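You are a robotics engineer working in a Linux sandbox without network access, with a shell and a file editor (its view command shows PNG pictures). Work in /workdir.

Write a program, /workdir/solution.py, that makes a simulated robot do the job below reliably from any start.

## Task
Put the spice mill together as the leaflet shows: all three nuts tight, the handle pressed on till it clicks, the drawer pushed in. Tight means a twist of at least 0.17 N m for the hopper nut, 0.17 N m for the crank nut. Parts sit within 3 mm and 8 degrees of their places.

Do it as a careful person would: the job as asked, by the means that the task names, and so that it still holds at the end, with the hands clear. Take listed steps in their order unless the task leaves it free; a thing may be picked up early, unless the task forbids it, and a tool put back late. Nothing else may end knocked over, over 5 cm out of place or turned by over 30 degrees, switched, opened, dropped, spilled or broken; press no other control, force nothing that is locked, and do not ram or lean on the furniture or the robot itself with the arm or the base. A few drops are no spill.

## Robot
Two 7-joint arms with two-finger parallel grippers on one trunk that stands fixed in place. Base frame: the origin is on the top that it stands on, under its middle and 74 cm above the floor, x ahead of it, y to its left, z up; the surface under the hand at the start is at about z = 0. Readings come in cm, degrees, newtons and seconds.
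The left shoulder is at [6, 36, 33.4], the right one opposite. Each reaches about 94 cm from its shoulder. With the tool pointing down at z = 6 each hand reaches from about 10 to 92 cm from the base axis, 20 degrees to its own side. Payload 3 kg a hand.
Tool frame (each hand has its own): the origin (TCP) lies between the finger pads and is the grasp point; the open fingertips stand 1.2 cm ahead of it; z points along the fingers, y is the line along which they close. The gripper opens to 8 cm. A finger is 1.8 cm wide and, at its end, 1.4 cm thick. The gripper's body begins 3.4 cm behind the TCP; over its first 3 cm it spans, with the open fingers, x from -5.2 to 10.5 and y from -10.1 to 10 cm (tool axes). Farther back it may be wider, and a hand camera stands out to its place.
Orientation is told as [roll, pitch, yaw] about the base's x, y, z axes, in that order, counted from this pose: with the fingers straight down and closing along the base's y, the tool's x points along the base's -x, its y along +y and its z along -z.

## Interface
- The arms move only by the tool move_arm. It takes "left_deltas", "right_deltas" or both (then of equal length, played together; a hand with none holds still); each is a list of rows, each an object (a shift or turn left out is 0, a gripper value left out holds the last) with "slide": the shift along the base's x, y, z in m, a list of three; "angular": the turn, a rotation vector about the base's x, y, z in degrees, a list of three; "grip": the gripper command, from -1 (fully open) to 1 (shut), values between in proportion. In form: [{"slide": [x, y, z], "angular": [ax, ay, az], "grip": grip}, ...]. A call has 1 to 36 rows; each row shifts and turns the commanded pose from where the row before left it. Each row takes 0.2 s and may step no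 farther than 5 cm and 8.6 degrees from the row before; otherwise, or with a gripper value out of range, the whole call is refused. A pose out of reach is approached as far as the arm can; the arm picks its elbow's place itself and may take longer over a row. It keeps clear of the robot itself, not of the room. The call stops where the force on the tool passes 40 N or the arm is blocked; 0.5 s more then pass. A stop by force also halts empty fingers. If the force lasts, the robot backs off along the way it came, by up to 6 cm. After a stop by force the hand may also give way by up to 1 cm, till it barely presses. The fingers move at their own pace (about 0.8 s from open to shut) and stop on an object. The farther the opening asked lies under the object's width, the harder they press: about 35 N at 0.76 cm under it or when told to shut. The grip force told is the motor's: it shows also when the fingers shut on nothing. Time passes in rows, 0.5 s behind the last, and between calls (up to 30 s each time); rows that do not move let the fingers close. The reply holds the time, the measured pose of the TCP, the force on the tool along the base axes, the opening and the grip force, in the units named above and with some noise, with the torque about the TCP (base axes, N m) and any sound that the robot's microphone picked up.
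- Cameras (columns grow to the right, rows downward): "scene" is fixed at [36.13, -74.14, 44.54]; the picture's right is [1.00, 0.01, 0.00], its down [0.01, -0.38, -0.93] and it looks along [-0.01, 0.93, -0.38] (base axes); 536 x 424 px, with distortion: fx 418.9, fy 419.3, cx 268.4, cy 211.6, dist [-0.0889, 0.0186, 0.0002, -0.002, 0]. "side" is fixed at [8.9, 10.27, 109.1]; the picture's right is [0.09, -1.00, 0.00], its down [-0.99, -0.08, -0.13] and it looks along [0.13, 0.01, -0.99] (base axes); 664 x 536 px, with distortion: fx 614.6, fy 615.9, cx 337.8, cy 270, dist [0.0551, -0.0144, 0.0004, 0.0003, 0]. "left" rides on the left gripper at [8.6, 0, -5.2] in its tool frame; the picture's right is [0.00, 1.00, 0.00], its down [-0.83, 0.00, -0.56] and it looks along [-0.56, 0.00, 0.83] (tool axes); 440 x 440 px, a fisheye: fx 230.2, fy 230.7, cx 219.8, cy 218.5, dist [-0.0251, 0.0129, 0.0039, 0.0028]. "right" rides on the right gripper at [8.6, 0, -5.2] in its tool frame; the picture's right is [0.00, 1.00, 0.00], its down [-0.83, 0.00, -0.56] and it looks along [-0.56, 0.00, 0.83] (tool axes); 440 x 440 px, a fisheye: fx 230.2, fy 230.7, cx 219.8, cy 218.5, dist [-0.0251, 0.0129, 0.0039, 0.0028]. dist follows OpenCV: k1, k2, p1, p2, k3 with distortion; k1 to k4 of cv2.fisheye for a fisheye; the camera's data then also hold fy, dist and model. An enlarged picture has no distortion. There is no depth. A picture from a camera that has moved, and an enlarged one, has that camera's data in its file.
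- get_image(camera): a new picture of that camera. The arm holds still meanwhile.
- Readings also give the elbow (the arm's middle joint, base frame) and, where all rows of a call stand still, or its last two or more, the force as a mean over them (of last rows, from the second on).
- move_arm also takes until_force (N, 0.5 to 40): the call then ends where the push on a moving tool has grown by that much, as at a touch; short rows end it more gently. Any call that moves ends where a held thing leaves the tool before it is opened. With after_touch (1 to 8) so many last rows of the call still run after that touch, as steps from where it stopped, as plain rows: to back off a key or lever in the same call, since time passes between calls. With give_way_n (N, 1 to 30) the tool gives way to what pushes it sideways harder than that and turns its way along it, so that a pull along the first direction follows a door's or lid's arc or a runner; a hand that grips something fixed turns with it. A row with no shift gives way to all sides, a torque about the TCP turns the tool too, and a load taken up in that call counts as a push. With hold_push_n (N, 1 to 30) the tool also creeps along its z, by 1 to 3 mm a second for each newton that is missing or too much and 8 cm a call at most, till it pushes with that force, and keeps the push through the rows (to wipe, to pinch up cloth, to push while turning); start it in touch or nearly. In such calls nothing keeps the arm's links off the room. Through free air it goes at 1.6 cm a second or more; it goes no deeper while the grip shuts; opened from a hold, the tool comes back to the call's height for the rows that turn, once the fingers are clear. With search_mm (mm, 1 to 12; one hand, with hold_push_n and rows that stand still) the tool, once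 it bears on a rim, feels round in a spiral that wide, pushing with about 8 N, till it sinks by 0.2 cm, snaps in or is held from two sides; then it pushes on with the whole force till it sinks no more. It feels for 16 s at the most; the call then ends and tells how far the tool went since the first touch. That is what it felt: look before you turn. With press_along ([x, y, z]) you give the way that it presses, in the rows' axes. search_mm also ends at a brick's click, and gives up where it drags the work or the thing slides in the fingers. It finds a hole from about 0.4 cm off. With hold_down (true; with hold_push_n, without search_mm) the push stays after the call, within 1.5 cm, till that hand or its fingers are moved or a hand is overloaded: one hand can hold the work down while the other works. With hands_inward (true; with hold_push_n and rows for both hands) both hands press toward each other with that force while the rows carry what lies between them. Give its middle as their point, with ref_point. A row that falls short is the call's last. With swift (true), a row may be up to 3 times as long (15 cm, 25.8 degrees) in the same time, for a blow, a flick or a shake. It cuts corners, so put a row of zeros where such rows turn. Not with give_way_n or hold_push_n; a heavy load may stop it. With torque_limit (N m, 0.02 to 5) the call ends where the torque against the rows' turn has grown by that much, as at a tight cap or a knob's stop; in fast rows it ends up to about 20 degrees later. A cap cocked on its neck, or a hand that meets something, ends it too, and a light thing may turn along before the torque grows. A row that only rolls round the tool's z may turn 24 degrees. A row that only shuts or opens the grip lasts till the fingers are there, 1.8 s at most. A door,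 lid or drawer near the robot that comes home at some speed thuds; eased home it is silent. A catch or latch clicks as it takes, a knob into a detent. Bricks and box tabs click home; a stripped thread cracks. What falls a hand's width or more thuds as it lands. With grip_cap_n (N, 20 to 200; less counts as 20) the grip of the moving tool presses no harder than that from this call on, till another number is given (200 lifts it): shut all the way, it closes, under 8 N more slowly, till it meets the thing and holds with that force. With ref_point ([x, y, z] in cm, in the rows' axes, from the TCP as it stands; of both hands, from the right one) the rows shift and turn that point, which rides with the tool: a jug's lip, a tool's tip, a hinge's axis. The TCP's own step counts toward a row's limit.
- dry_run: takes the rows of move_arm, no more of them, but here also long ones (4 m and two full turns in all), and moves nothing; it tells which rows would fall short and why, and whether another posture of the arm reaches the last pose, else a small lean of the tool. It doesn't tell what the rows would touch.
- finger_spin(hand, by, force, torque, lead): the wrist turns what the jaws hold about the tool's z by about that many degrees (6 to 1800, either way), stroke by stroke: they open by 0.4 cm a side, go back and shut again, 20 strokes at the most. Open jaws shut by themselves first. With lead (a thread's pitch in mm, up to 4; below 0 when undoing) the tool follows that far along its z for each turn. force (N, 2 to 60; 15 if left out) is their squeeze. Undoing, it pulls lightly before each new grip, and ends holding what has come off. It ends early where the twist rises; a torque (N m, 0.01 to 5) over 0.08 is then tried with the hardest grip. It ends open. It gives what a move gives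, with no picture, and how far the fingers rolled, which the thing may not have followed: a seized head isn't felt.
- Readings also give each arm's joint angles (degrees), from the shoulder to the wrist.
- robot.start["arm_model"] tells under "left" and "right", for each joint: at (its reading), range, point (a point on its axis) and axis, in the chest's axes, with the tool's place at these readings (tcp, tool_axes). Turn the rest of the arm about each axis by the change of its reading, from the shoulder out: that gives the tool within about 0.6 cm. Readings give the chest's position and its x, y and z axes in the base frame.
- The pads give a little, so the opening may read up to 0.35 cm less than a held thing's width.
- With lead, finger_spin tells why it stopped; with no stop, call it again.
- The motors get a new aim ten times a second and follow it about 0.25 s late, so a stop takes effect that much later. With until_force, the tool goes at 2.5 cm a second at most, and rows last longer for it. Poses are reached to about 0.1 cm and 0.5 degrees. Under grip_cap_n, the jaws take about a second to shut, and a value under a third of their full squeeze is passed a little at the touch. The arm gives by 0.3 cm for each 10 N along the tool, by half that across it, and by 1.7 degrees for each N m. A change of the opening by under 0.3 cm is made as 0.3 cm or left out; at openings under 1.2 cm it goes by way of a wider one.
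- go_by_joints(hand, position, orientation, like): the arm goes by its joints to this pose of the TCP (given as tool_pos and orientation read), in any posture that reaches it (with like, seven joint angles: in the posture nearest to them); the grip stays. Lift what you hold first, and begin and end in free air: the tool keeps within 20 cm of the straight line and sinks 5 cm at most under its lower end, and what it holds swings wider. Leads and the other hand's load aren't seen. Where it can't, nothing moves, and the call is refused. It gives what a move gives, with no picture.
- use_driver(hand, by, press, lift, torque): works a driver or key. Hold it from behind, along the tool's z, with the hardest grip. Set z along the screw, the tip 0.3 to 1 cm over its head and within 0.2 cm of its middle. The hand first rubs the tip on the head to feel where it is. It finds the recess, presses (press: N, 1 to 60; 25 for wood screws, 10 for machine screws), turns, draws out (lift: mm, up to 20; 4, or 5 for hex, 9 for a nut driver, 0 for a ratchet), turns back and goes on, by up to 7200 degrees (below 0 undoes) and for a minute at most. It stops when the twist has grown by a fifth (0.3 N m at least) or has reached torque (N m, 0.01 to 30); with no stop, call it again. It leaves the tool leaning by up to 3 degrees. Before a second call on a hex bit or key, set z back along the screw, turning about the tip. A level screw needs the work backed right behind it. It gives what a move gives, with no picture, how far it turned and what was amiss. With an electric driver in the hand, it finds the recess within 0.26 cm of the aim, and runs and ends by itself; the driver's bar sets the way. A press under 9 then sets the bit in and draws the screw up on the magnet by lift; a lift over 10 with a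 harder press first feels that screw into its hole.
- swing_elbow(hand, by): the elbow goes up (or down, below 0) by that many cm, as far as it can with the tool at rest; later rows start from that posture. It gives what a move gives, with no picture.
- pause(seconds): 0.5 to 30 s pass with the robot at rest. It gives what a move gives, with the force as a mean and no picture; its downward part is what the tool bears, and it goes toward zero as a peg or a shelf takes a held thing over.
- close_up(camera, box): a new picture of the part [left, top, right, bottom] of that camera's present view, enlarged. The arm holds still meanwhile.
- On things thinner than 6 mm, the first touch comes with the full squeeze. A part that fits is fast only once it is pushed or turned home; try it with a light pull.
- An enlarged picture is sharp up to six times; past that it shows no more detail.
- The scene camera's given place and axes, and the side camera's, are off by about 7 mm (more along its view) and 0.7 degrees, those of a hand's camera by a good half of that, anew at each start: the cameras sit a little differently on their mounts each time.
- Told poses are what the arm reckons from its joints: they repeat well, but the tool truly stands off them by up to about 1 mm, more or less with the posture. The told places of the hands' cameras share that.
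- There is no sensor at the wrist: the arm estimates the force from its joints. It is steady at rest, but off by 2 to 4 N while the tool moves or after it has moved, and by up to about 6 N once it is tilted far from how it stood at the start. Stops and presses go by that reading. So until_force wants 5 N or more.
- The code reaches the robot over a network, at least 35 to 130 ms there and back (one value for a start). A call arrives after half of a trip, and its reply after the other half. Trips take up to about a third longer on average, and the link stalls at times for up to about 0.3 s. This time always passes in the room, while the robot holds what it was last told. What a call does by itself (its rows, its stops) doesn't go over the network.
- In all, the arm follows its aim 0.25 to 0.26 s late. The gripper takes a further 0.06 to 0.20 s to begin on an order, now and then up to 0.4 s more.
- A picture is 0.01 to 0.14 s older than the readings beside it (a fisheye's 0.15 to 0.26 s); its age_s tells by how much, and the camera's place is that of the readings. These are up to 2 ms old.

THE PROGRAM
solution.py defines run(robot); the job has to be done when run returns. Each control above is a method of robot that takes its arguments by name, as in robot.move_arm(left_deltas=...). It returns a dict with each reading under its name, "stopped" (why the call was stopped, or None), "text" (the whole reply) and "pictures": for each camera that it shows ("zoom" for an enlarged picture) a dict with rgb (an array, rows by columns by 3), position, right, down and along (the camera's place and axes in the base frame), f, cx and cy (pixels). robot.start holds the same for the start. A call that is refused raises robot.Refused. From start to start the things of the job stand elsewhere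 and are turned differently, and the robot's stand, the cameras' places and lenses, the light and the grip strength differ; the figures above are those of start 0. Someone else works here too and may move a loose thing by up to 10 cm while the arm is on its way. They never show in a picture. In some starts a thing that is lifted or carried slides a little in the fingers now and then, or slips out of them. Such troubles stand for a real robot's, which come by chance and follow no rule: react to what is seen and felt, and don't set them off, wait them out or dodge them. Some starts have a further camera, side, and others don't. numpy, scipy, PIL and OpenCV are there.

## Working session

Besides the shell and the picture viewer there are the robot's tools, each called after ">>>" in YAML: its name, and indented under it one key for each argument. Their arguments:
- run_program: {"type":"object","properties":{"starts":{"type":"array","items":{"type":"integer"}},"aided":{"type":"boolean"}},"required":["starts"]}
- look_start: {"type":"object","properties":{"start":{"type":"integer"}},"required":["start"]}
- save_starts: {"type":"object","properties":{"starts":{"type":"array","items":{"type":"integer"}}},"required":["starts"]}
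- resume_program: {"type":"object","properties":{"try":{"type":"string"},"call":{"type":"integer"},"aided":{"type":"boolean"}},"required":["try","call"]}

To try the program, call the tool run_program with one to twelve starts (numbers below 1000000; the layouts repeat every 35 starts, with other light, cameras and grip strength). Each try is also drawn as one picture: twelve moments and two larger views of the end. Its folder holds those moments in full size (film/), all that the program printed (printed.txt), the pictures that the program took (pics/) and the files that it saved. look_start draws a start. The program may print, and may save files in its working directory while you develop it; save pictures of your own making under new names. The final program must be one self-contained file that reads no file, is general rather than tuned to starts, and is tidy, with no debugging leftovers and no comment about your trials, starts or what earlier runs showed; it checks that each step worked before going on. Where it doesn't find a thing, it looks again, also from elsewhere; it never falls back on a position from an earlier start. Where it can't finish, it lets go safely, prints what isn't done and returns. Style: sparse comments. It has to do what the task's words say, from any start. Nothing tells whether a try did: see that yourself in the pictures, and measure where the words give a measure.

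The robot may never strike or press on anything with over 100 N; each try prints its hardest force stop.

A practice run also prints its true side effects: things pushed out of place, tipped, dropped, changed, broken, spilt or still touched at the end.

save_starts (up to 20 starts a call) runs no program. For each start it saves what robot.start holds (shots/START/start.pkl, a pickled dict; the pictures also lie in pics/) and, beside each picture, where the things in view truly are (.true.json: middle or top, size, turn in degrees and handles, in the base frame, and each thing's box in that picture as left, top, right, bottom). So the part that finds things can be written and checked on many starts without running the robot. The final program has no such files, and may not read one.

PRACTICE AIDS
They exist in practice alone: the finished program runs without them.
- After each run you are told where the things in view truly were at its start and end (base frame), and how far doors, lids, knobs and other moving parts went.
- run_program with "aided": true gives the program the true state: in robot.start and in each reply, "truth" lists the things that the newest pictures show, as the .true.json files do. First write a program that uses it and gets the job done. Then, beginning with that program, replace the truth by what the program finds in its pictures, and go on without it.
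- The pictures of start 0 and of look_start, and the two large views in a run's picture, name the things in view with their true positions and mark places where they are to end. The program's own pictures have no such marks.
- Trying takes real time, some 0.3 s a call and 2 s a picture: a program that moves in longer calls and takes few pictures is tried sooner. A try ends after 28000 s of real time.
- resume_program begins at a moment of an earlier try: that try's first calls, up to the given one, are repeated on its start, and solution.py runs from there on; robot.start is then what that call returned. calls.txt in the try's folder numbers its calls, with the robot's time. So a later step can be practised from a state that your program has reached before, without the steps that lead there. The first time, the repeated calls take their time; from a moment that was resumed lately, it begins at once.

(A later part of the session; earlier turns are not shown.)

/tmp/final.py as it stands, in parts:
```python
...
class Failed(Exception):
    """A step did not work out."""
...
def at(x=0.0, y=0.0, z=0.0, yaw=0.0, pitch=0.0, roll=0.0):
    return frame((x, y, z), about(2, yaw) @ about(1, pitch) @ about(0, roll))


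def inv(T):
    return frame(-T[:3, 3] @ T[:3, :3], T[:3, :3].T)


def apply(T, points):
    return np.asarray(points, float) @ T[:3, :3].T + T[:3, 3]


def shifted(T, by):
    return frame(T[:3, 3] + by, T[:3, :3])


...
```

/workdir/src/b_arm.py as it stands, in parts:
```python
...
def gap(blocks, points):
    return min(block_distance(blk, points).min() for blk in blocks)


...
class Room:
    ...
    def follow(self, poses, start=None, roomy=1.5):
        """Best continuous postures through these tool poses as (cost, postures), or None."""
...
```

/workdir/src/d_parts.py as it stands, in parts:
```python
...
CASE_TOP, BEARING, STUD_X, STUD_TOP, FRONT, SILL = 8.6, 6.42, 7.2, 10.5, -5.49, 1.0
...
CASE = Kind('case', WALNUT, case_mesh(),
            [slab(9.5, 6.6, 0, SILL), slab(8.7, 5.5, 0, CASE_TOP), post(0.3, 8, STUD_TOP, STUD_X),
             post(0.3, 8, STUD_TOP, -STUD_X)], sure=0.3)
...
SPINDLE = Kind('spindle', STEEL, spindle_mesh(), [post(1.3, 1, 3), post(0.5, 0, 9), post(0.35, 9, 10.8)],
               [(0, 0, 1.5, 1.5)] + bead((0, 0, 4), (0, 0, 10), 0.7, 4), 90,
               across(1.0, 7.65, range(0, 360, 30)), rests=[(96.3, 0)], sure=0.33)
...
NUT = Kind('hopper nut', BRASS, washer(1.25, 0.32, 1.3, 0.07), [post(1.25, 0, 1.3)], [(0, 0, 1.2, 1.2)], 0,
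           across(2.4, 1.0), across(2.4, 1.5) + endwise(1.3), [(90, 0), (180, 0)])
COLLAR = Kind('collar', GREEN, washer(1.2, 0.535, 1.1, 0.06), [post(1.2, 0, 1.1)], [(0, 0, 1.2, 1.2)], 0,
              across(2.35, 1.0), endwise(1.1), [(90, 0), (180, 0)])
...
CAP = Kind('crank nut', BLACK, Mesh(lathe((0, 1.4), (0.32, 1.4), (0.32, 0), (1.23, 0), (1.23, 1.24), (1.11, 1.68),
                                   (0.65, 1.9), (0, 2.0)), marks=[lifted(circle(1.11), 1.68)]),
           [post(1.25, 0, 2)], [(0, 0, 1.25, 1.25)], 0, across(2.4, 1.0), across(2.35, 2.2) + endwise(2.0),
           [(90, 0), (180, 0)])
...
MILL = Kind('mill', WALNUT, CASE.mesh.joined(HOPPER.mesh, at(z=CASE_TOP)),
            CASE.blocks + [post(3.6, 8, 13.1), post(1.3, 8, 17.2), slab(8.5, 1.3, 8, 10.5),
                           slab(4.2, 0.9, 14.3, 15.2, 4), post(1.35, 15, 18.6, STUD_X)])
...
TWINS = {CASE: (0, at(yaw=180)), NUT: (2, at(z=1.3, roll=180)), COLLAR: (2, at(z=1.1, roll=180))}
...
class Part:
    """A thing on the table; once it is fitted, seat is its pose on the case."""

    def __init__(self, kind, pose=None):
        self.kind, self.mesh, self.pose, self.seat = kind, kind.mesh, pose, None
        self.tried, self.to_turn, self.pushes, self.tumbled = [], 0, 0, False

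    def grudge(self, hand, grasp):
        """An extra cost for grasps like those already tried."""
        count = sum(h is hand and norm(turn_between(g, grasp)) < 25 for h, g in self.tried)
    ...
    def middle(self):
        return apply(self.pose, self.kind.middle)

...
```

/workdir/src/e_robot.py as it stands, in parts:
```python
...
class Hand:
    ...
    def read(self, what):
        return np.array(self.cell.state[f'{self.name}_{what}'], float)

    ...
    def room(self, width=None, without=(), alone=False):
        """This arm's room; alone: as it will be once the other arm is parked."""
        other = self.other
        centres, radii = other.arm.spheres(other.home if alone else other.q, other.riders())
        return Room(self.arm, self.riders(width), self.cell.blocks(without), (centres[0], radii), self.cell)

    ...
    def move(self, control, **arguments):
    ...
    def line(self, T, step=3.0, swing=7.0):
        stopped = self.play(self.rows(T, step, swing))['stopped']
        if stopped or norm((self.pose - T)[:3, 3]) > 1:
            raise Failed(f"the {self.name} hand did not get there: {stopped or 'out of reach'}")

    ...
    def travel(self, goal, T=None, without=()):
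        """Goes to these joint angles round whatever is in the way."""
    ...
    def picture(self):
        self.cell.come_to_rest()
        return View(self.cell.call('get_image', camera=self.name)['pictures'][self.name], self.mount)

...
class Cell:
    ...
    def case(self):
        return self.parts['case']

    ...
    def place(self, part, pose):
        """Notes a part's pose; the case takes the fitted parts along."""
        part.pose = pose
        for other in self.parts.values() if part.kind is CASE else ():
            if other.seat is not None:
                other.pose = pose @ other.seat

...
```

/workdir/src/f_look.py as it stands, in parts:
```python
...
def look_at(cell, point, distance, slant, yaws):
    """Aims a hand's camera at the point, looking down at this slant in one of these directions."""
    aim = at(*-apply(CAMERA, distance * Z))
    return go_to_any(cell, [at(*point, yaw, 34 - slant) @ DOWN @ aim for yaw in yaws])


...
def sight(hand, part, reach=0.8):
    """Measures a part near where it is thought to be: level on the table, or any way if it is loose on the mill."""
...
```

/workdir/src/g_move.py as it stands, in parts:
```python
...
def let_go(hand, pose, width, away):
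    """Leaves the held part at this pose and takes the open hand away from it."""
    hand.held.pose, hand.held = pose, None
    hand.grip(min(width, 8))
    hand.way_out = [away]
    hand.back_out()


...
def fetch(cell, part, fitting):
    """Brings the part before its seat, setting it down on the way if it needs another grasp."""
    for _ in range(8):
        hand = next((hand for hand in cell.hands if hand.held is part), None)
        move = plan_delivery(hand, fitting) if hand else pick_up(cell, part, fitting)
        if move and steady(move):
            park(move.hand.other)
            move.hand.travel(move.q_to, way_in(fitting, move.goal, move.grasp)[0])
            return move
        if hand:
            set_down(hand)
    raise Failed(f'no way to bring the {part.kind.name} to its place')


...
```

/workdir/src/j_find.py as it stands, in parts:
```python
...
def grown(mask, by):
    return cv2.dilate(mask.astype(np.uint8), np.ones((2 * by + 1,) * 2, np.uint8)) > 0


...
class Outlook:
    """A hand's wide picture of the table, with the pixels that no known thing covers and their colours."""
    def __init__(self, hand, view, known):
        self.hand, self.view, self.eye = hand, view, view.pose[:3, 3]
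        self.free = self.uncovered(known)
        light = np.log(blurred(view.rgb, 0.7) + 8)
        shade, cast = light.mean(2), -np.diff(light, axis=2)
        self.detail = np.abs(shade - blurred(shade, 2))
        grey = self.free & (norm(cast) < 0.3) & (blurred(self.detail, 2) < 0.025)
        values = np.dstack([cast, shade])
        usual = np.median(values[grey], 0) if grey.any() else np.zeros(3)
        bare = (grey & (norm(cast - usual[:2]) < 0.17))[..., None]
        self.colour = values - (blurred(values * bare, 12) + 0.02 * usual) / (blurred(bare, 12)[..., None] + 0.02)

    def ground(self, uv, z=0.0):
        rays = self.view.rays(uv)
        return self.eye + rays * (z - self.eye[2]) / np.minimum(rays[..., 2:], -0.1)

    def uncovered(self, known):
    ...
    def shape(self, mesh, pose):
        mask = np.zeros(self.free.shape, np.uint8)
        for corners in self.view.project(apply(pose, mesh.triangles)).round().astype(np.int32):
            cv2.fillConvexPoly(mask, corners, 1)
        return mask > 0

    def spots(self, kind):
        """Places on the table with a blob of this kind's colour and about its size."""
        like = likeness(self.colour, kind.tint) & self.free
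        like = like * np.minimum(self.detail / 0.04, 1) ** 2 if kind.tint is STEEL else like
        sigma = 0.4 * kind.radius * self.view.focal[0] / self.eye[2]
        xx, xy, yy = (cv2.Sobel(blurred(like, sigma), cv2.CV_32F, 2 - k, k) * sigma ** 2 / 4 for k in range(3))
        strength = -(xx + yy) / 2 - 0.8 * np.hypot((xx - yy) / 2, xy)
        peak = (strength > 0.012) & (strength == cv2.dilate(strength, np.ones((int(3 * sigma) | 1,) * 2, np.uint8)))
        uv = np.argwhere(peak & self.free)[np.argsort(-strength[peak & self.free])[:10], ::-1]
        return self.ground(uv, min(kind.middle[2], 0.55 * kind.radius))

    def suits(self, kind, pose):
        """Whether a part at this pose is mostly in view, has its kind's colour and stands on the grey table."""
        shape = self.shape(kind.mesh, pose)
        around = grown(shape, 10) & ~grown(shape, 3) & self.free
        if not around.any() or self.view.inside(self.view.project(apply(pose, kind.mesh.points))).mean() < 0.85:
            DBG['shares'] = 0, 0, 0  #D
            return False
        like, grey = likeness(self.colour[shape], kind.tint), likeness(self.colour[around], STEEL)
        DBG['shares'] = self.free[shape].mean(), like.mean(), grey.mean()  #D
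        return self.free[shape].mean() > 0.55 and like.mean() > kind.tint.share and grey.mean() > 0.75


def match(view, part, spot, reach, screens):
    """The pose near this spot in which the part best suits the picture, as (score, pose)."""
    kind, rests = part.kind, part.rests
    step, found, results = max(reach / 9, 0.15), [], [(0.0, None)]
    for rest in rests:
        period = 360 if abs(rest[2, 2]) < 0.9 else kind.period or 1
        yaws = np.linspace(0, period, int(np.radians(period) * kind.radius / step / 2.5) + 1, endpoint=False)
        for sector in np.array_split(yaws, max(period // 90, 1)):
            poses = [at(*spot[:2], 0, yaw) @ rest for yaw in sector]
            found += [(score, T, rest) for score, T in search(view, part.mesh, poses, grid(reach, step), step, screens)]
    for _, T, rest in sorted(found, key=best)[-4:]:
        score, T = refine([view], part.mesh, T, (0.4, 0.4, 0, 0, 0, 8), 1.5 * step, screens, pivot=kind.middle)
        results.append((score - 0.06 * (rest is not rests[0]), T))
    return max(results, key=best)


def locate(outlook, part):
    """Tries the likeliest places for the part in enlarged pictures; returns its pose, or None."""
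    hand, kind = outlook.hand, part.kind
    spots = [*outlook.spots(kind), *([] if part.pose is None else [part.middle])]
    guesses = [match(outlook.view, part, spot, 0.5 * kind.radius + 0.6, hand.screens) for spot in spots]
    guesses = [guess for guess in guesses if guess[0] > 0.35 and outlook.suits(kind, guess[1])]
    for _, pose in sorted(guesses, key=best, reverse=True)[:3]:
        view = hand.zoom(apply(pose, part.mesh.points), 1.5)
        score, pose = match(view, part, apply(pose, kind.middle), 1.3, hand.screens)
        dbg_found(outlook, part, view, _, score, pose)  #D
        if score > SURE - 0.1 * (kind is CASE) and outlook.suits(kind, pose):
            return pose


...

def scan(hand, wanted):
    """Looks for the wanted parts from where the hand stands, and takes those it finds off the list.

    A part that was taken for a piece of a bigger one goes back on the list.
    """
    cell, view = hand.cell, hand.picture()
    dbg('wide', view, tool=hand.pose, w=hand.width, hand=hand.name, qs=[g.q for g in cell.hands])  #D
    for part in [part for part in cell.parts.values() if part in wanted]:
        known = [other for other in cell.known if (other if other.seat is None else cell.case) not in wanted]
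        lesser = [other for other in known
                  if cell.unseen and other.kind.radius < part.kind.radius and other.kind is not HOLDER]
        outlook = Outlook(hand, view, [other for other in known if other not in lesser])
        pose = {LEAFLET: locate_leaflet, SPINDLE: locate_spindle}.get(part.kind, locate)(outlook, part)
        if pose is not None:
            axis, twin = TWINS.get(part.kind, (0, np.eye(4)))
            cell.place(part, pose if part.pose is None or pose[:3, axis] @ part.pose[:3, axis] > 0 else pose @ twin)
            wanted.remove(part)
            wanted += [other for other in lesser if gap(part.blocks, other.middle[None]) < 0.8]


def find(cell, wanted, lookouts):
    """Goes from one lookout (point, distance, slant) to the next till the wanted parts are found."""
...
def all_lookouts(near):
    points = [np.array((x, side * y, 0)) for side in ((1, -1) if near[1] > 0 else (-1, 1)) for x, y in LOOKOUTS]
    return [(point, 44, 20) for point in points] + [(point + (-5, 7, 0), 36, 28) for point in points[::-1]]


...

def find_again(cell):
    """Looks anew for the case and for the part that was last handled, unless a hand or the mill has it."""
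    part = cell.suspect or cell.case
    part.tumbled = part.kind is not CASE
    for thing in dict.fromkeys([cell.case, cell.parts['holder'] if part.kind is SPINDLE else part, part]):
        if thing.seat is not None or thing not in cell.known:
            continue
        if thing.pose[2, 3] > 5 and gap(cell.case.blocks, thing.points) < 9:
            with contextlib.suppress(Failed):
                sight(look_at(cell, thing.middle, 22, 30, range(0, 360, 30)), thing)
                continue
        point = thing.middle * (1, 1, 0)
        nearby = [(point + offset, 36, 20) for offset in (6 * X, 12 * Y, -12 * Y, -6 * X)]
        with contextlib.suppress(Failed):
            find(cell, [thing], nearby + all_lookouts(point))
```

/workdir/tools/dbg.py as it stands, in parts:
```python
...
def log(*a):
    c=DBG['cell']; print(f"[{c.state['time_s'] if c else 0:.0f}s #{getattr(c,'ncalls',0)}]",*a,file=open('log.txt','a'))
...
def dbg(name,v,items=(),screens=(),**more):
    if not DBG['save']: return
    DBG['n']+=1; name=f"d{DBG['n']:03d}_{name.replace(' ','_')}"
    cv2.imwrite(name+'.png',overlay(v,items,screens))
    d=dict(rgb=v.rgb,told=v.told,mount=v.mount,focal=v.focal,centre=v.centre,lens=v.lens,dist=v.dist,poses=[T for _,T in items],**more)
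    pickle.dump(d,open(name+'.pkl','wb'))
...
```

```bash
cd /workdir; python3 - <<'E'
def sub(f, a, b):
    s=open(f).read(); assert s.count(a)==1,(f,a,s.count(a)); open(f,'w').write(s.replace(a,b))
f='src/j_find.py'
sub(f,'''        self.free = self.uncovered(known)
''','''        self.free, self.floor, self.screens = self.uncovered(known), 0.0, hand.screens
''')
sub(f,'''    def ground(self, uv, z=0.0):''','''    def on_mill(self, kind, floor):
        """The same picture for a search on the mill, at this height."""
        cell, raised = self.hand.cell, copy.copy(self)
        fitted = [part for part in cell.known if part.seat is not None]
        raised.floor, raised.screens = floor, self.screens + [(part.kind.mesh, part.pose) for part in (cell.case, *fitted)]
        raised.free = grown(self.shape(MILL.mesh, cell.case.pose), 12)
        for part in fitted:
            if part.kind.tint is kind.tint:
                raised.free &= ~self.shape(part.mesh, part.pose)
        return raised

    def ground(self, uv, z=0.0):''')
sub(f,'''        """Places on the table with a blob of this kind's colour and about its size."""''','''        """Places with a blob of this kind's colour and about its size."""''')
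sub(f,'''self.view.focal[0] / self.eye[2]
''','''self.view.focal[0] / (self.eye[2] - self.floor)
''')
sub(f,'''        return self.ground(uv, min(kind.middle[2], 0.55 * kind.radius))''','''        return self.ground(uv, self.floor + min(kind.middle[2], 0.55 * kind.radius))''')
sub(f,'''is mostly in view, has its kind's colour and stands on the grey table."""''','''is mostly in view and has its kind's colour, and the table round it is grey."""''')
sub(f,'''like.mean() > kind.tint.share and grey.mean() > 0.75
''','''like.mean() > kind.tint.share and (grey.mean() > 0.75 or self.floor > 0)
''')
sub(f,'''def match(view, part, spot, reach, screens):
    """The pose near this spot in which the part best suits the picture, as (score, pose)."""
    kind, rests = part.kind, part.rests
''','''def match(outlook, view, part, spot, reach):
    """The pose near this spot in which the part best suits the picture, as (score, pose)."""
    kind, rests, screens = part.kind, part.rests, outlook.screens
''')
sub(f,'''at(*spot[:2], 0, yaw) @ rest for yaw in sector''','''at(*spot[:2], outlook.floor, yaw) @ rest for yaw in sector''')
sub(f,'''match(outlook.view, part, spot, 0.5 * kind.radius + 0.6, hand.screens)''','''match(outlook, outlook.view, part, spot, 0.5 * kind.radius + 0.6)''')
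sub(f,'''match(view, part, apply(pose, kind.middle), 1.3, hand.screens)''','''match(outlook, view, part, apply(pose, kind.middle), 1.3)''')
s=open(f).read(); i=s.index('def find_again')
s=s[:i]+'''def find_on_mill(cell, part):
    """Looks for a loose part on the mill: where it was last, at the height of its seat and on the case's top."""
    if part.pose[2, 3] > 5 and gap(cell.case.blocks, part.points) < 9:
        with contextlib.suppress(Failed):
            return sight(look_at(cell, part.middle, 22, 30, range(0, 360, 30)), part)
    for yaw in (0, 110, -110):
        with contextlib.suppress(Failed):
            hand = look_at(cell, apply(cell.case.pose, 10 * Z), 27, 22, yaw + np.array([0, 25, -25, 50, -50]))
            outlook = Outlook(hand, hand.picture(), cell.known)
            dbg('wide mill', outlook.view, tool=hand.pose, w=hand.width, hand=hand.name, qs=[g.q for g in cell.hands])  #D
            for floor in dict.fromkeys((part.floor, CASE_TOP)):
                pose = locate(outlook.on_mill(part.kind, floor), part)
                if pose is not None and gap(cell.case.blocks, apply(pose, part.mesh.points) * (1, 1, 0)) < 0:
                    note(cell, part, pose)
                    return sight(hand, part, 1.2)
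    raise Failed(f'the {part.kind.name} is not on the mill')


def find_again(cell):
    """Looks anew for the case and for the part that was last handled, unless a hand or the mill has it."""
    part = cell.suspect or cell.case
    part.tumbled = part.kind is not CASE
    for thing in dict.fromkeys([cell.case, cell.parts['holder'] if part.kind is SPINDLE else part, part]):
        point = thing.middle * (1, 1, 0)
        nearby = [(point + offset, 36, 20) for offset in (6 * X, 12 * Y, -12 * Y, -6 * X)]
        searches = [functools.partial(find, cell, [thing], lookouts) for lookouts in (nearby, all_lookouts(point))]
        if thing in cell.loose:
            searches.insert(0 if thing.pose[2, 3] > 5 else 2, functools.partial(find_on_mill, cell, thing))
        for look in searches if thing.seat is None and thing in cell.known else ():
            with contextlib.suppress(Failed):
                look()
                break
'''
open(f,'w').write(s)
sub(f,'''            axis, twin = TWINS.get(part.kind, (0, np.eye(4)))
            cell.place(part, pose if part.pose is None or pose[:3, axis] @ part.pose[:3, axis] > 0 else pose @ twin)
''','''            note(cell, part, pose)
''')
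sub(f,'''def scan(hand, wanted):''','''def note(cell, part, pose):
    """Takes a pose that was found; of two that look the same, the one more like the last."""
    axis, twin = TWINS.get(part.kind, (0, np.eye(4)))
    cell.place(part, pose if part.pose is None or pose[:3, axis] @ part.pose[:3, axis] > 0 else pose @ twin)


def scan(hand, wanted):''')
sub('src/d_parts.py','''        self.tried, self.to_turn, self.pushes, self.tumbled = [], 0, 0, False
''','''        self.tried, self.to_turn, self.pushes, self.tumbled, self.floor = [], 0, 0, False, CASE_TOP
''')
sub('src/d_parts.py','''    """A thing on the table; once it is fitted, seat is its pose on the case."""''','''    """A thing on the table; once it is fitted, seat is its pose on the case. Floor is the height it is to go to."""''')
sub('src/g_move.py','''    for _ in range(8):
        hand = next((hand for hand in cell.hands if hand.held is part), None)
''','''    part.floor = (fitting.base.pose @ fitting.seats[0])[2, 3]
    for _ in range(8):
        hand = next((hand for hand in cell.hands if hand.held is part), None)
''')
E
cat tools/lib.py | head -70; grep -n "slipped" -A6 runs/07[01]*/log.txt | grep -v "head pan" | cut -c1-170 | head -60
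```

```text
import sys,glob,pickle,json,os
sys.path.insert(0,'/workdir/tools')
import build
exec(compile(build.source(False),'src','exec'))
from mont import mont
TRUTH=json.load(open('/workdir/truth_all.json'))
def loadd(pat): return [pickle.load(open(f,'rb')) for f in sorted(glob.glob(pat))]
def show(ims,cols=4,w=440,name='m'): cv2.imwrite(f'/workdir/v/{name}.png',mont([cv2.resize(i,(w,w*i.shape[0]//i.shape[1])) for i in ims],cols,w))
class Stub:
    class Refused(Exception): pass
    def __init__(self,s): self.start=pickle.load(open(f'/workdir/shots/{s%35}/start.pkl','rb'))
def offline(s,ck=None):
    c=Cell(Stub(s)); c.state=dict(c.state); c.parts=true_parts(TRUTH[str(s%35)])
    for h in c.hands: setq(h,h.home)
    if ck:
        d=pickle.load(open(ck,'rb'))
        for n,(k,pose,seat) in d['parts'].items(): c.parts[n]=Part(KINDS[k],pose); c.parts[n].seat=seat
    return c
def setq(h,q):
    T=h.arm.tool(q); s=h.cell.state; s[h.name+'_joint angles']=list(q); s[h.name+'_tool_pos']=list(T[:3,3])
    s[h.name+'_orientation']=list(Rotation.from_matrix((T@DOWN)[:3,:3]).as_euler('xyz',degrees=True))
def why(room,T):
    qs=room.arm.postures(T,6.)
    if not len(qs): return 'noIK'
    g=room.clearance(qs); q=qs[g.argmax()]
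    if g.max()>0: return f'ok{g.max():.1f}'
    c,r=room.arm.spheres(q,room.extra); c=c[0]; owner=np.r_[OWNER,[7]*len(room.extra)]; out=[]
    for i,b in enumerate(room.blocks):
        d=block_distance(b,c)-r-np.where(owner<6,1.5,0); k=d.argmin()
        if d[k]<0: out.append(f'blk{b[1].round(1)}:link{owner[k]}#{k}:{d[k]:.1f}')
    for b in room.stand:
        d=np.where(owner>=3,block_distance(b,c)-r-.3,9); k=d.argmin()
        if d[k]<0: out.append(f'stand{b[1].round(1)}:link{owner[k]}:{d[k]:.1f}')
    return f'{g.max():.1f} '+' '.join(out)
SEATS={'spindle':at(z=5.47),'burr ring':at(z=6.95),'hopper':at(z=8.6),'hopper nut':at(7.2,0,9.1),'hopper nut 2':at(-7.2,0,9.1),'collar':at(z=13.1),'crank':at(z=14.35),'crank nut':at(z=15.15),'handle':at(7.2,0,15.1)}
def built(s,n=9):
    c=offline(s)
    for k in list(SEATS)[:n]: c.parts[k].seat=SEATS[k]
    c.place(c.case,c.case.pose); return c
def short(room,T):
    w=why(room,T).split(' ',1)
    if len(w)==1 or not w[1]: return w[0]
    items=[x for x in w[1].replace('blk','\nblk').replace('stand','\nstand').split('\n') if x]
    return min(items,key=lambda x:float(x.split(':')[-1])).strip()
def wide_views(runs=('031_start20','031_start21','032_start21','035_start2'),starts=range(35)):
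    """(label, layout, view, screens, joint angles)"""
    for s in starts:
        c=Cell(Stub(s))
        for h in c.hands: yield f's{s}{h.name[0]}',s,c.lenses[h.name],h.screens,h.name,[g.q for g in c.hands]
    for r in runs:
        for f in sorted(glob.glob(f'/workdir/runs/{r}/d*_wide.pkl')):
            d=pickle.load(open(f,'rb')); s=int(f.split('/')[-2].split('start')[1])%35
            yield f.split('/')[-2]+os.path.basename(f)[:4],s,mkview(d),[(gripper_mesh(d['w']),d['tool'])],d['hand'],d['qs']
def silhouette(v,mesh,T):
    m=np.zeros(v.rgb.shape[:2],np.uint8)
    for t in (v.project(apply(T,mesh.triangles))*16).round().astype(np.int32): cv2.fillConvexPoly(m,t,1,cv2.LINE_8,4)
    return m
runs/070_start156/log.txt:91:[330s #220] FAILED the hopper nut slipped out of the fingers
runs/070_start156/log.txt-92-[335s #226] found case 0.78 0.81 True [1.   0.44 0.99]  [ 29. -19.]
runs/070_start156/log.txt-93-[340s #229] sight hopper nut 0.1 [ 31.91 -25.48  17.7 ] ypr[41.7  0.5  2.3] moved [-0.6   0.47 -0.41] ypr[ 0.  -0.6  0.6]
runs/070_start156/log.txt-94-[342s #233] found hopper nut 0.63 0.76 True [1.   0.95 1.  ]  [ 29. -33.]
runs/070_start156/log.txt-95-[342s #233] shift hopper nut left 3.3 [ 29.29 -32.88   1.84] ypr[-57.3  10.    0. ] [40.  8.  0.] ypr[30.  0.  0.]
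runs/070_start156/log.txt-96-[369s #239] sight hopper nut 0.72 [ 29.27 -32.73  -0.  ] ypr[2.7 0.  0. ] moved [0.02 0.1  0.  ] ypr[0. 0. 0.]
runs/070_start156/log.txt-97-[369s #239] mouth 0.03499999999999981
--
runs/070_start164/log.txt:104:[374s #256] FAILED the hopper slipped out of the fingers
runs/070_start164/log.txt-105-[380s #262] found case 0.78 0.71 True [1.   0.85 1.  ]  [28.  7.]
runs/070_start164/log.txt-106-[386s #266] found hopper 0.79 0.87 True [1.   0.79 1.  ]  [ 48. -43.]
runs/070_start164/log.txt-107-[386s #266] fit plan hopper right 2.11 1.8 [-0.12 -0.    4.63] ypr[180.  20.   0.]
runs/070_start164/log.txt-108-[394s #270] sight hopper 0.85 [ 48.38 -43.11  -0.  ] ypr[145.1   0.    0. ] moved [-0.07  0.01  0.  ] ypr[0.1 0.  0. ]
runs/070_start164/log.txt-109-[402s #277] gripped pos[48.49, -43.22, 4.66] o[-0.2, 20.0, -34.9] F[-0.6, -2.1, 0.2] M[0.12, -0.13, 0.04] w1.8 g35.8
runs/070_start164/log.txt-110-[405s #280] inspect hopper 0.82 change [-0.07 -0.01  0.04] ypr[0. 0. 0.] 
--
runs/070_start164/log.txt:175:[659s #459] FAILED the hopper nut slipped out of the fingers
runs/070_start164/log.txt-176-[666s #465] found case 0.8 0.79 True [1.   0.43 1.  ]  [28.  7.]
runs/070_start164/log.txt-177-[673s #470] found hopper nut 0.71 0.67 True [1.   0.95 1.  ]  [ 44. -20.]
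runs/070_start164/log.txt-178-[673s #470] fit plan hopper nut right 1.69 2.4 [-0.  -0.   1.4] ypr[80.  0.  0.]
runs/070_start164/log.txt-179-[680s #474] sight hopper nut 0.72 [ 43.74 -20.05  -0.  ] ypr[-1.6  0.   0. ] moved [0.04 0.09 0.  ] ypr[0. 0. 0.]
runs/070_start164/log.txt-180-[680s #474] mouth 0.03499999999999981
runs/070_start164/log.txt-181-[685s #477] gripped pos[43.74, -20.02, 1.43] o[0.1, -0.2, 78.4] F[-1.1, -1.0, 0.6] M[0.17, -0.1, 0.0] w2.4 g35.9
--
runs/070_start164/log.txt:344:[1352s #941] FAILED the handle slipped out of the fingers
runs/070_start164/log.txt-345-[1362s #949] found case 0.67 0.68 True [1.   0.41 1.  ]  [28.  7.]
runs/070_start164/log.txt-346-[1367s #953] found handle 0.63 0.67 True [1.   0.96 1.  ]  [ 25. -23.]
runs/070_start164/log.txt-347-[1372s #956] crank 0.66 [0.01 0.   0.02] ypr[ 0.  -0.3 -0.3]
runs/070_start164/log.txt-348-[1372s #956] fit plan handle left 3.24 2.6 [-0.34 -0.    2.36] ypr[180.  80.   0.]
runs/070_start164/log.txt-349-[1383s #962] sight handle 0.74 [ 24.89 -23.08   1.46] ypr[ 139.6   86.9 -180. ] moved [ 0.03  0.06 -0.03] ypr[ 0.  -0.9 -0.3]
runs/070_start164/log.txt-350-[1390s #967] gripped pos[26.71, -24.64, 1.69] o[0.0, -13.2, 139.6] F[-1.8, 0.3, 0.1] M[-0.01, -0.02, 0.17] w2.48 g35.9
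--
runs/070_start165/log.txt:36:[191s #110] FAILED the crank nut slipped out of the fingers
runs/070_start165/log.txt-37-[198s #117] found case 0.81 0.84 True [0.99 0.89 1.  ]  [39. 10.]
runs/070_start165/log.txt-38-[349s #205] room [[39.0, 10.0], [27.0, 10.0]] []
runs/070_start165/log.txt-39-[360s #209] sight case 0.73 [39.36 10.37  0.  ] ypr[102.3   0.    0. ] moved [ 0.02 -0.08  0.  ] ypr[-0.1  0.   0. ]
runs/070_start165/log.txt-40-[375s #218] carry pos[39.25, 10.27, 8.36] o[-0.2, 0.1, 72.5] F[0.6, -0.5, -21.5] M[0.01, -0.01, -0.03] w1.45 g0.1
runs/070_start165/log.txt-41-[382s #219] carry pos[27.34, 10.34, 8.56] o[0.1, -0.3, 72.4] F[1.8, -0.5, -21.4] M[-0.01, 0.05, -0.19] w1.45 g0.0
runs/070_start165/log.txt-42-[383s #220] carried pos[27.37, 10.44, 8.34] o[-0.1, -0.1, 72.4] F[0.5, 1.4, -6.6] M[-0.29, -0.22, 0.08] w1.45 g0.1
--
runs/070_start165/log.txt:81:[491s #301] FAILED the hopper slipped out of the fingers
runs/070_start165/log.txt-82-[498s #308] found case 0.78 0.77 True [1.   0.87 1.  ]  [27. 10.]
runs/070_start165/log.txt-83-[508s #314] found hopper 0.8 0.88 True [1.  0.8 1. ]  [24. 29.]
runs/070_start165/log.txt-84-[508s #314] fit plan hopper right 2.97 7.0 [-0.09 -0.08  4.73] ypr[-140.   20.    0.]
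runs/070_start165/log.txt-85-[518s #320] sight hopper 0.84 [23.53 28.72 -0.  ] ypr[177.9   0.    0. ] moved [-0.   -0.04 -0.  ] ypr[0.1 0.  0. ]
runs/070_start165/log.txt-86-[526s #325] gripped pos[23.67, 28.79, 4.73] o[0.0, 19.9, 37.7] F[0.5, -0.9, 0.1] M[0.08, -0.07, -0.27] w7.03 g22.8
runs/070_start165/log.txt-87-[529s #328] inspect hopper 0.8 change [-0.08  0.07 -0.  ] ypr[0. 0. 0.] 
--
runs/070_start170/log.txt:323:[1551s #1064] FAILED the drawer slipped out of the fingers
runs/070_start170/log.txt-324-[1561s #1073] found case 0.68 0.67 True [1.   0.44 0.95]  [27.  9.]
runs/070_start170/log.txt-325-[1568s #1078] found drawer 0.75 0.6 True [1.   0.92 1.  ]  [ 52. -20.]
runs/070_start170/log.txt-326-[1568s #1078] fit plan drawer right 1.64 1.74 [ 0.   -2.24  1.69] ypr[-90.  15.   0.]
runs/070_start170/log.txt-327-[1576s #1082] sight drawer 0.64 [ 52.25 -19.49  -0.  ] ypr[-157.5    0.     0. ] moved [ 0.07 -0.08  0.  ] ypr[0.1 0.  0. ]
runs/070_start170/log.txt-328-[1582s #1085] gripped pos[51.41, -17.37, 1.72] o[0.1, 15.2, 112.4] F[0.2, -1.8, 0.0] M[0.09, 0.02, 0.13] w1.67 g26.3
runs/070_start170/log.txt-329-[1584s #1088] inspect drawer 0.62 change [-0.01 -0.04 -0.04] ypr[0. 0. 0.] 
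--
runs/071_start200/log.txt:105:[164s #106] FAILED the hopper nut slipped out of the fingers
--
runs/071_start201/log.txt:92:[373s #259] FAILED the hopper nut slipped out of the fingers
runs/071_start201/log.txt-93-[382s #265] found case 0.8 0.85 True [0.99 0.43 1.  ]  [36. 18.]
```

```bash
cd /workdir; python3 - <<'E'
f='src/j_find.py'
s=open(f).read(); i=s.index('def find_on_mill')
s=s[:i]+'''def find_on_mill(cell, part):
    """Looks for a loose part at the height of its seat and on the case's top."""
    for yaw in (0, 110, -110):
        with contextlib.suppress(Failed):
            hand = look_at(cell, apply(cell.case.pose, 10 * Z), 27, 22, yaw + np.array([0, 25, -25, 50, -50]))
            outlook = Outlook(hand, hand.picture(), cell.known)
            dbg('wide mill', outlook.view, tool=hand.pose, w=hand.width, hand=hand.name, qs=[g.q for g in cell.hands])  #D
            for floor in dict.fromkeys((part.floor, CASE_TOP)):
                pose = locate(outlook.on_mill(part.kind, floor), part)
                if pose is not None:
                    note(cell, part, pose)
                    return sight(hand, part, 1.2)


def find_again(cell):
    """Looks anew for the case and for the part that was last handled, unless a hand or the mill has it."""
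    part = cell.suspect or cell.case
    part.tumbled = part.kind is not CASE
    for thing in dict.fromkeys([cell.case, cell.parts['holder'] if part.kind is SPINDLE else part, part]):
        if thing.seat is not None or thing not in cell.known:
            continue
        if thing.pose[2, 3] > 5 and gap(cell.case.blocks, thing.points) < 9:
            with contextlib.suppress(Failed):
                sight(look_at(cell, thing.middle, 22, 30, range(0, 360, 30)), thing)
                continue
        point = thing.middle * (1, 1, 0)
        nearby = [(point + offset, 36, 20) for offset in (6 * X, 12 * Y, -12 * Y, -6 * X)]
        try:
            find(cell, [thing], nearby + all_lookouts(point))
        except Failed:
            if thing in cell.loose:
                find_on_mill(cell, thing)
'''
open(f,'w').write(s)
E
cat tools/x_5.py; cat tools/x_turn.py; ls tools; ls runs/071_start212 | grep ck_; grep -n "CHECKPOINT" runs/071_start212/log.txt
```

```text
def run(robot):
    cell=make_cell(robot); steps=STEPS[FIRST:]
    try: assemble(cell,steps)
    except Failed as why: print(f'stopping: {why}')
    clear_away(cell)
    print('not done:',[t for t,_,_ in steps])

_pr=plan_room
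def plan_room(c,s,swing):
    return None if not swing and abs(yaw_of(c.case.pose)+65)<4 else _pr(c,s,swing)
all.sh
base.py
build.py
bundle.py
dbg.py
dims.py
ed.py
fake.py
kin.py
lg.sh
lib.py
log.txt
m.py
map.py
mont.py
ov_arm.py
t_a.py
t_b.py
t_cal.py
t_case.py
t_col.py
t_d.py
t_find.py
t_find2.py
t_find3.py
t_fing.py
t_g.py
t_level.py
t_plan.py
t_r.py
t_room.py
t_w.py
x_0.py
x_1.py
x_10.py
x_11.py
x_12.py
x_2.py
x_3.py
x_4.py
x_5.py
x_6.py
x_7.py
x_8.py
x_9.py
x_cal.py
x_explore.py
x_turn.py
ck_1.pkl
ck_2.pkl
ck_3.pkl
ck_4.pkl
ck_5.pkl
ck_cal.pkl
20:[105s #75] CHECKPOINT cal
36:[202s #123] CHECKPOINT 1
54:[261s #160] CHECKPOINT 2
69:[301s #193] CHECKPOINT 3
91:[386s #257] CHECKPOINT 4
146:[648s #423] CHECKPOINT 5
```

```bash
cd /workdir; cat > tools/x_lost.py <<'E'
_cs,_lu=check_seat,line_up
all_lookouts=lambda p:[]
DONE=set()
def check_seat(hand,part,slack):
    h=_cs(hand,part,slack)
    if ('a',part) not in DONE:
        DONE.add(('a',part)); part.seat=None; part.pose=shifted(part.pose,(1,.5,6)); raise Failed('TEST lost on seat')
    return h
def line_up(move,base,offset):
    hand=move.hand; part=hand.held; c=hand.cell
    if ('b',part) not in DONE and part.kind in(NUT,COLLAR,CAP):
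        DONE.add(('b',part)); room=hand.room(without=(part,))
        for x,y in itertools.product((6,-6),(3.9,-3.9)):
            for yaw in range(0,360,30):
                T=at(*apply(c.case.pose,(x,y,CASE_TOP+.5)),yaw)@inv(hand.grasp)
                plan=room.follow([shifted(T,10*Z),T])
                if plan:
                    hand.travel(plan[1][0]); hand.line(T,1.)
                    let_go(hand,shifted(T@hand.grasp,(3,2,9)),3.2,shifted(T,10*Z)); log('TEST put',x,y); raise Failed('TEST dropped on top')
    return _lu(move,base,offset)
E
python3 tools/build.py tools/x_5.py tools/x_lost.py runs/071_start212/ck_5.pkl; cat tools/build.py
```

```text
resume at call 423
2720 lines
import sys,glob,re
final='--final' in sys.argv
extra=[a for a in sys.argv[1:] if a.endswith('.py')]
ck=[a for a in sys.argv[1:] if a.endswith('.pkl')]
def source(final=False,extra=()):
    s=''.join(open(f).read() for f in sorted(glob.glob('/workdir/src/*.py')))
    if final: s=''.join(l for l in s.splitlines(True) if not l.rstrip().endswith('#D'))
    else: s+=open('/workdir/tools/dbg.py').read()+''.join(open(f).read() for f in extra)
    return s.rstrip()+'\n'
if __name__=='__main__':
    s=source(final,extra)
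    import json; s=s.replace('LAYOUTS=None','LAYOUTS='+repr({k:[{a:t[a] for a in('name','centre','yaw')} for t in v] for k,v in json.load(open('/workdir/truth_all.json')).items()}))
    if ck:
        import base64,pickle; b=open(ck[0],'rb').read(); s=s.replace('RESUME=None','RESUME='+repr(base64.b64encode(b))); s=s.replace('FIRST:',(re.findall(r'ck_(\d+)',ck[0]) or ['0'])[0]+':'); print('resume at call',pickle.loads(b)['ncalls'])
    compile(s,'solution.py','exec'); open('/workdir/solution.py','w').write(s); print(len(s.splitlines()),'lines')
```

>>> resume_program:
  try: "071_start212"
  call: 423

```text
start 212: the program ran to its end; ended at 2621 s after 1146 calls; force stops 0; side effects: none; picture: runs/072_start212/film.png
truly, at the start (base frame, cm): spice mill case middle [39.3, 19.1, 5.3], turned 117.0 degrees; burr spindle middle [42.1, 38.2, 6.2], turned -129.0 degrees; burr ring middle [44.4, 56.5, 1.2], turned 97.0 degrees; mill hopper middle [18.3, 45.1, 2.3], turned 179.0 degrees; spindle collar middle [24.2, 55.7, 0.6], turned -68.0 degrees; mill crank middle [20.7, -32.0, 1.2], turned -78.0 degrees; mill drawer middle [23.3, -3.7, 1.9], turned -96.0 degrees; hopper nut middle [7.5, -12.2, 0.7], turned 105.0 degrees; hopper nut middle [25.6, 12.1, 0.7], turned 161.0 degrees; crank nut middle [34.5, 4.6, 1.0], turned 166.0 degrees; crank handle middle [32.8, -15.2, 1.3], turned -138.0 degrees; mill leaflet middle [62.4, 5.0, 13.3], turned -87.0 degrees; spindle holder middle [42.1, 38.2, 0.9], turned -129.0 degrees
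truly, at the end (base frame, cm): spice mill case middle [27.5, 17.3, 5.3], turned 117.0 degrees; burr spindle middle [27.4, 17.4, 10.8], turned 107.0 degrees; burr ring middle [27.4, 17.3, 8.2], turned 117.0 degrees; mill hopper middle [27.4, 17.3, 10.9], turned 117.0 degrees; spindle collar middle [27.4, 17.4, 13.7], turned -149.0 degrees; mill crank middle [25.8, 20.6, 15.5], turned 117.0 degrees; mill drawer middle [29.4, 18.2, 2.9], turned 117.0 degrees; hopper nut middle [24.2, 23.7, 9.7], turned -151.0 degrees; hopper nut middle [30.7, 10.9, 9.7], turned 180.0 degrees; crank nut middle [27.4, 17.4, 16.1], turned 87.0 degrees; crank handle middle [24.1, 23.9, 16.8], turned 34.0 degrees
trying again: TEST dropped on top
trying again: no way to take the hopper nut
trying again: TEST lost on seat
trying again: TEST dropped on top
trying again: no way to take the collar
trying again: TEST lost on seat
trying again: the crank does not go in
trying again: the left hand did not get there: out of reach
trying again: TEST dropped on top
trying again: the fingers missed the crank nut
trying again: TEST lost on seat
trying again: no way to take the crank nut
trying again: no way to take the crank nut
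trying again: the crank nut is not where it was
trying again: no way to take the crank nut
not done: []
```

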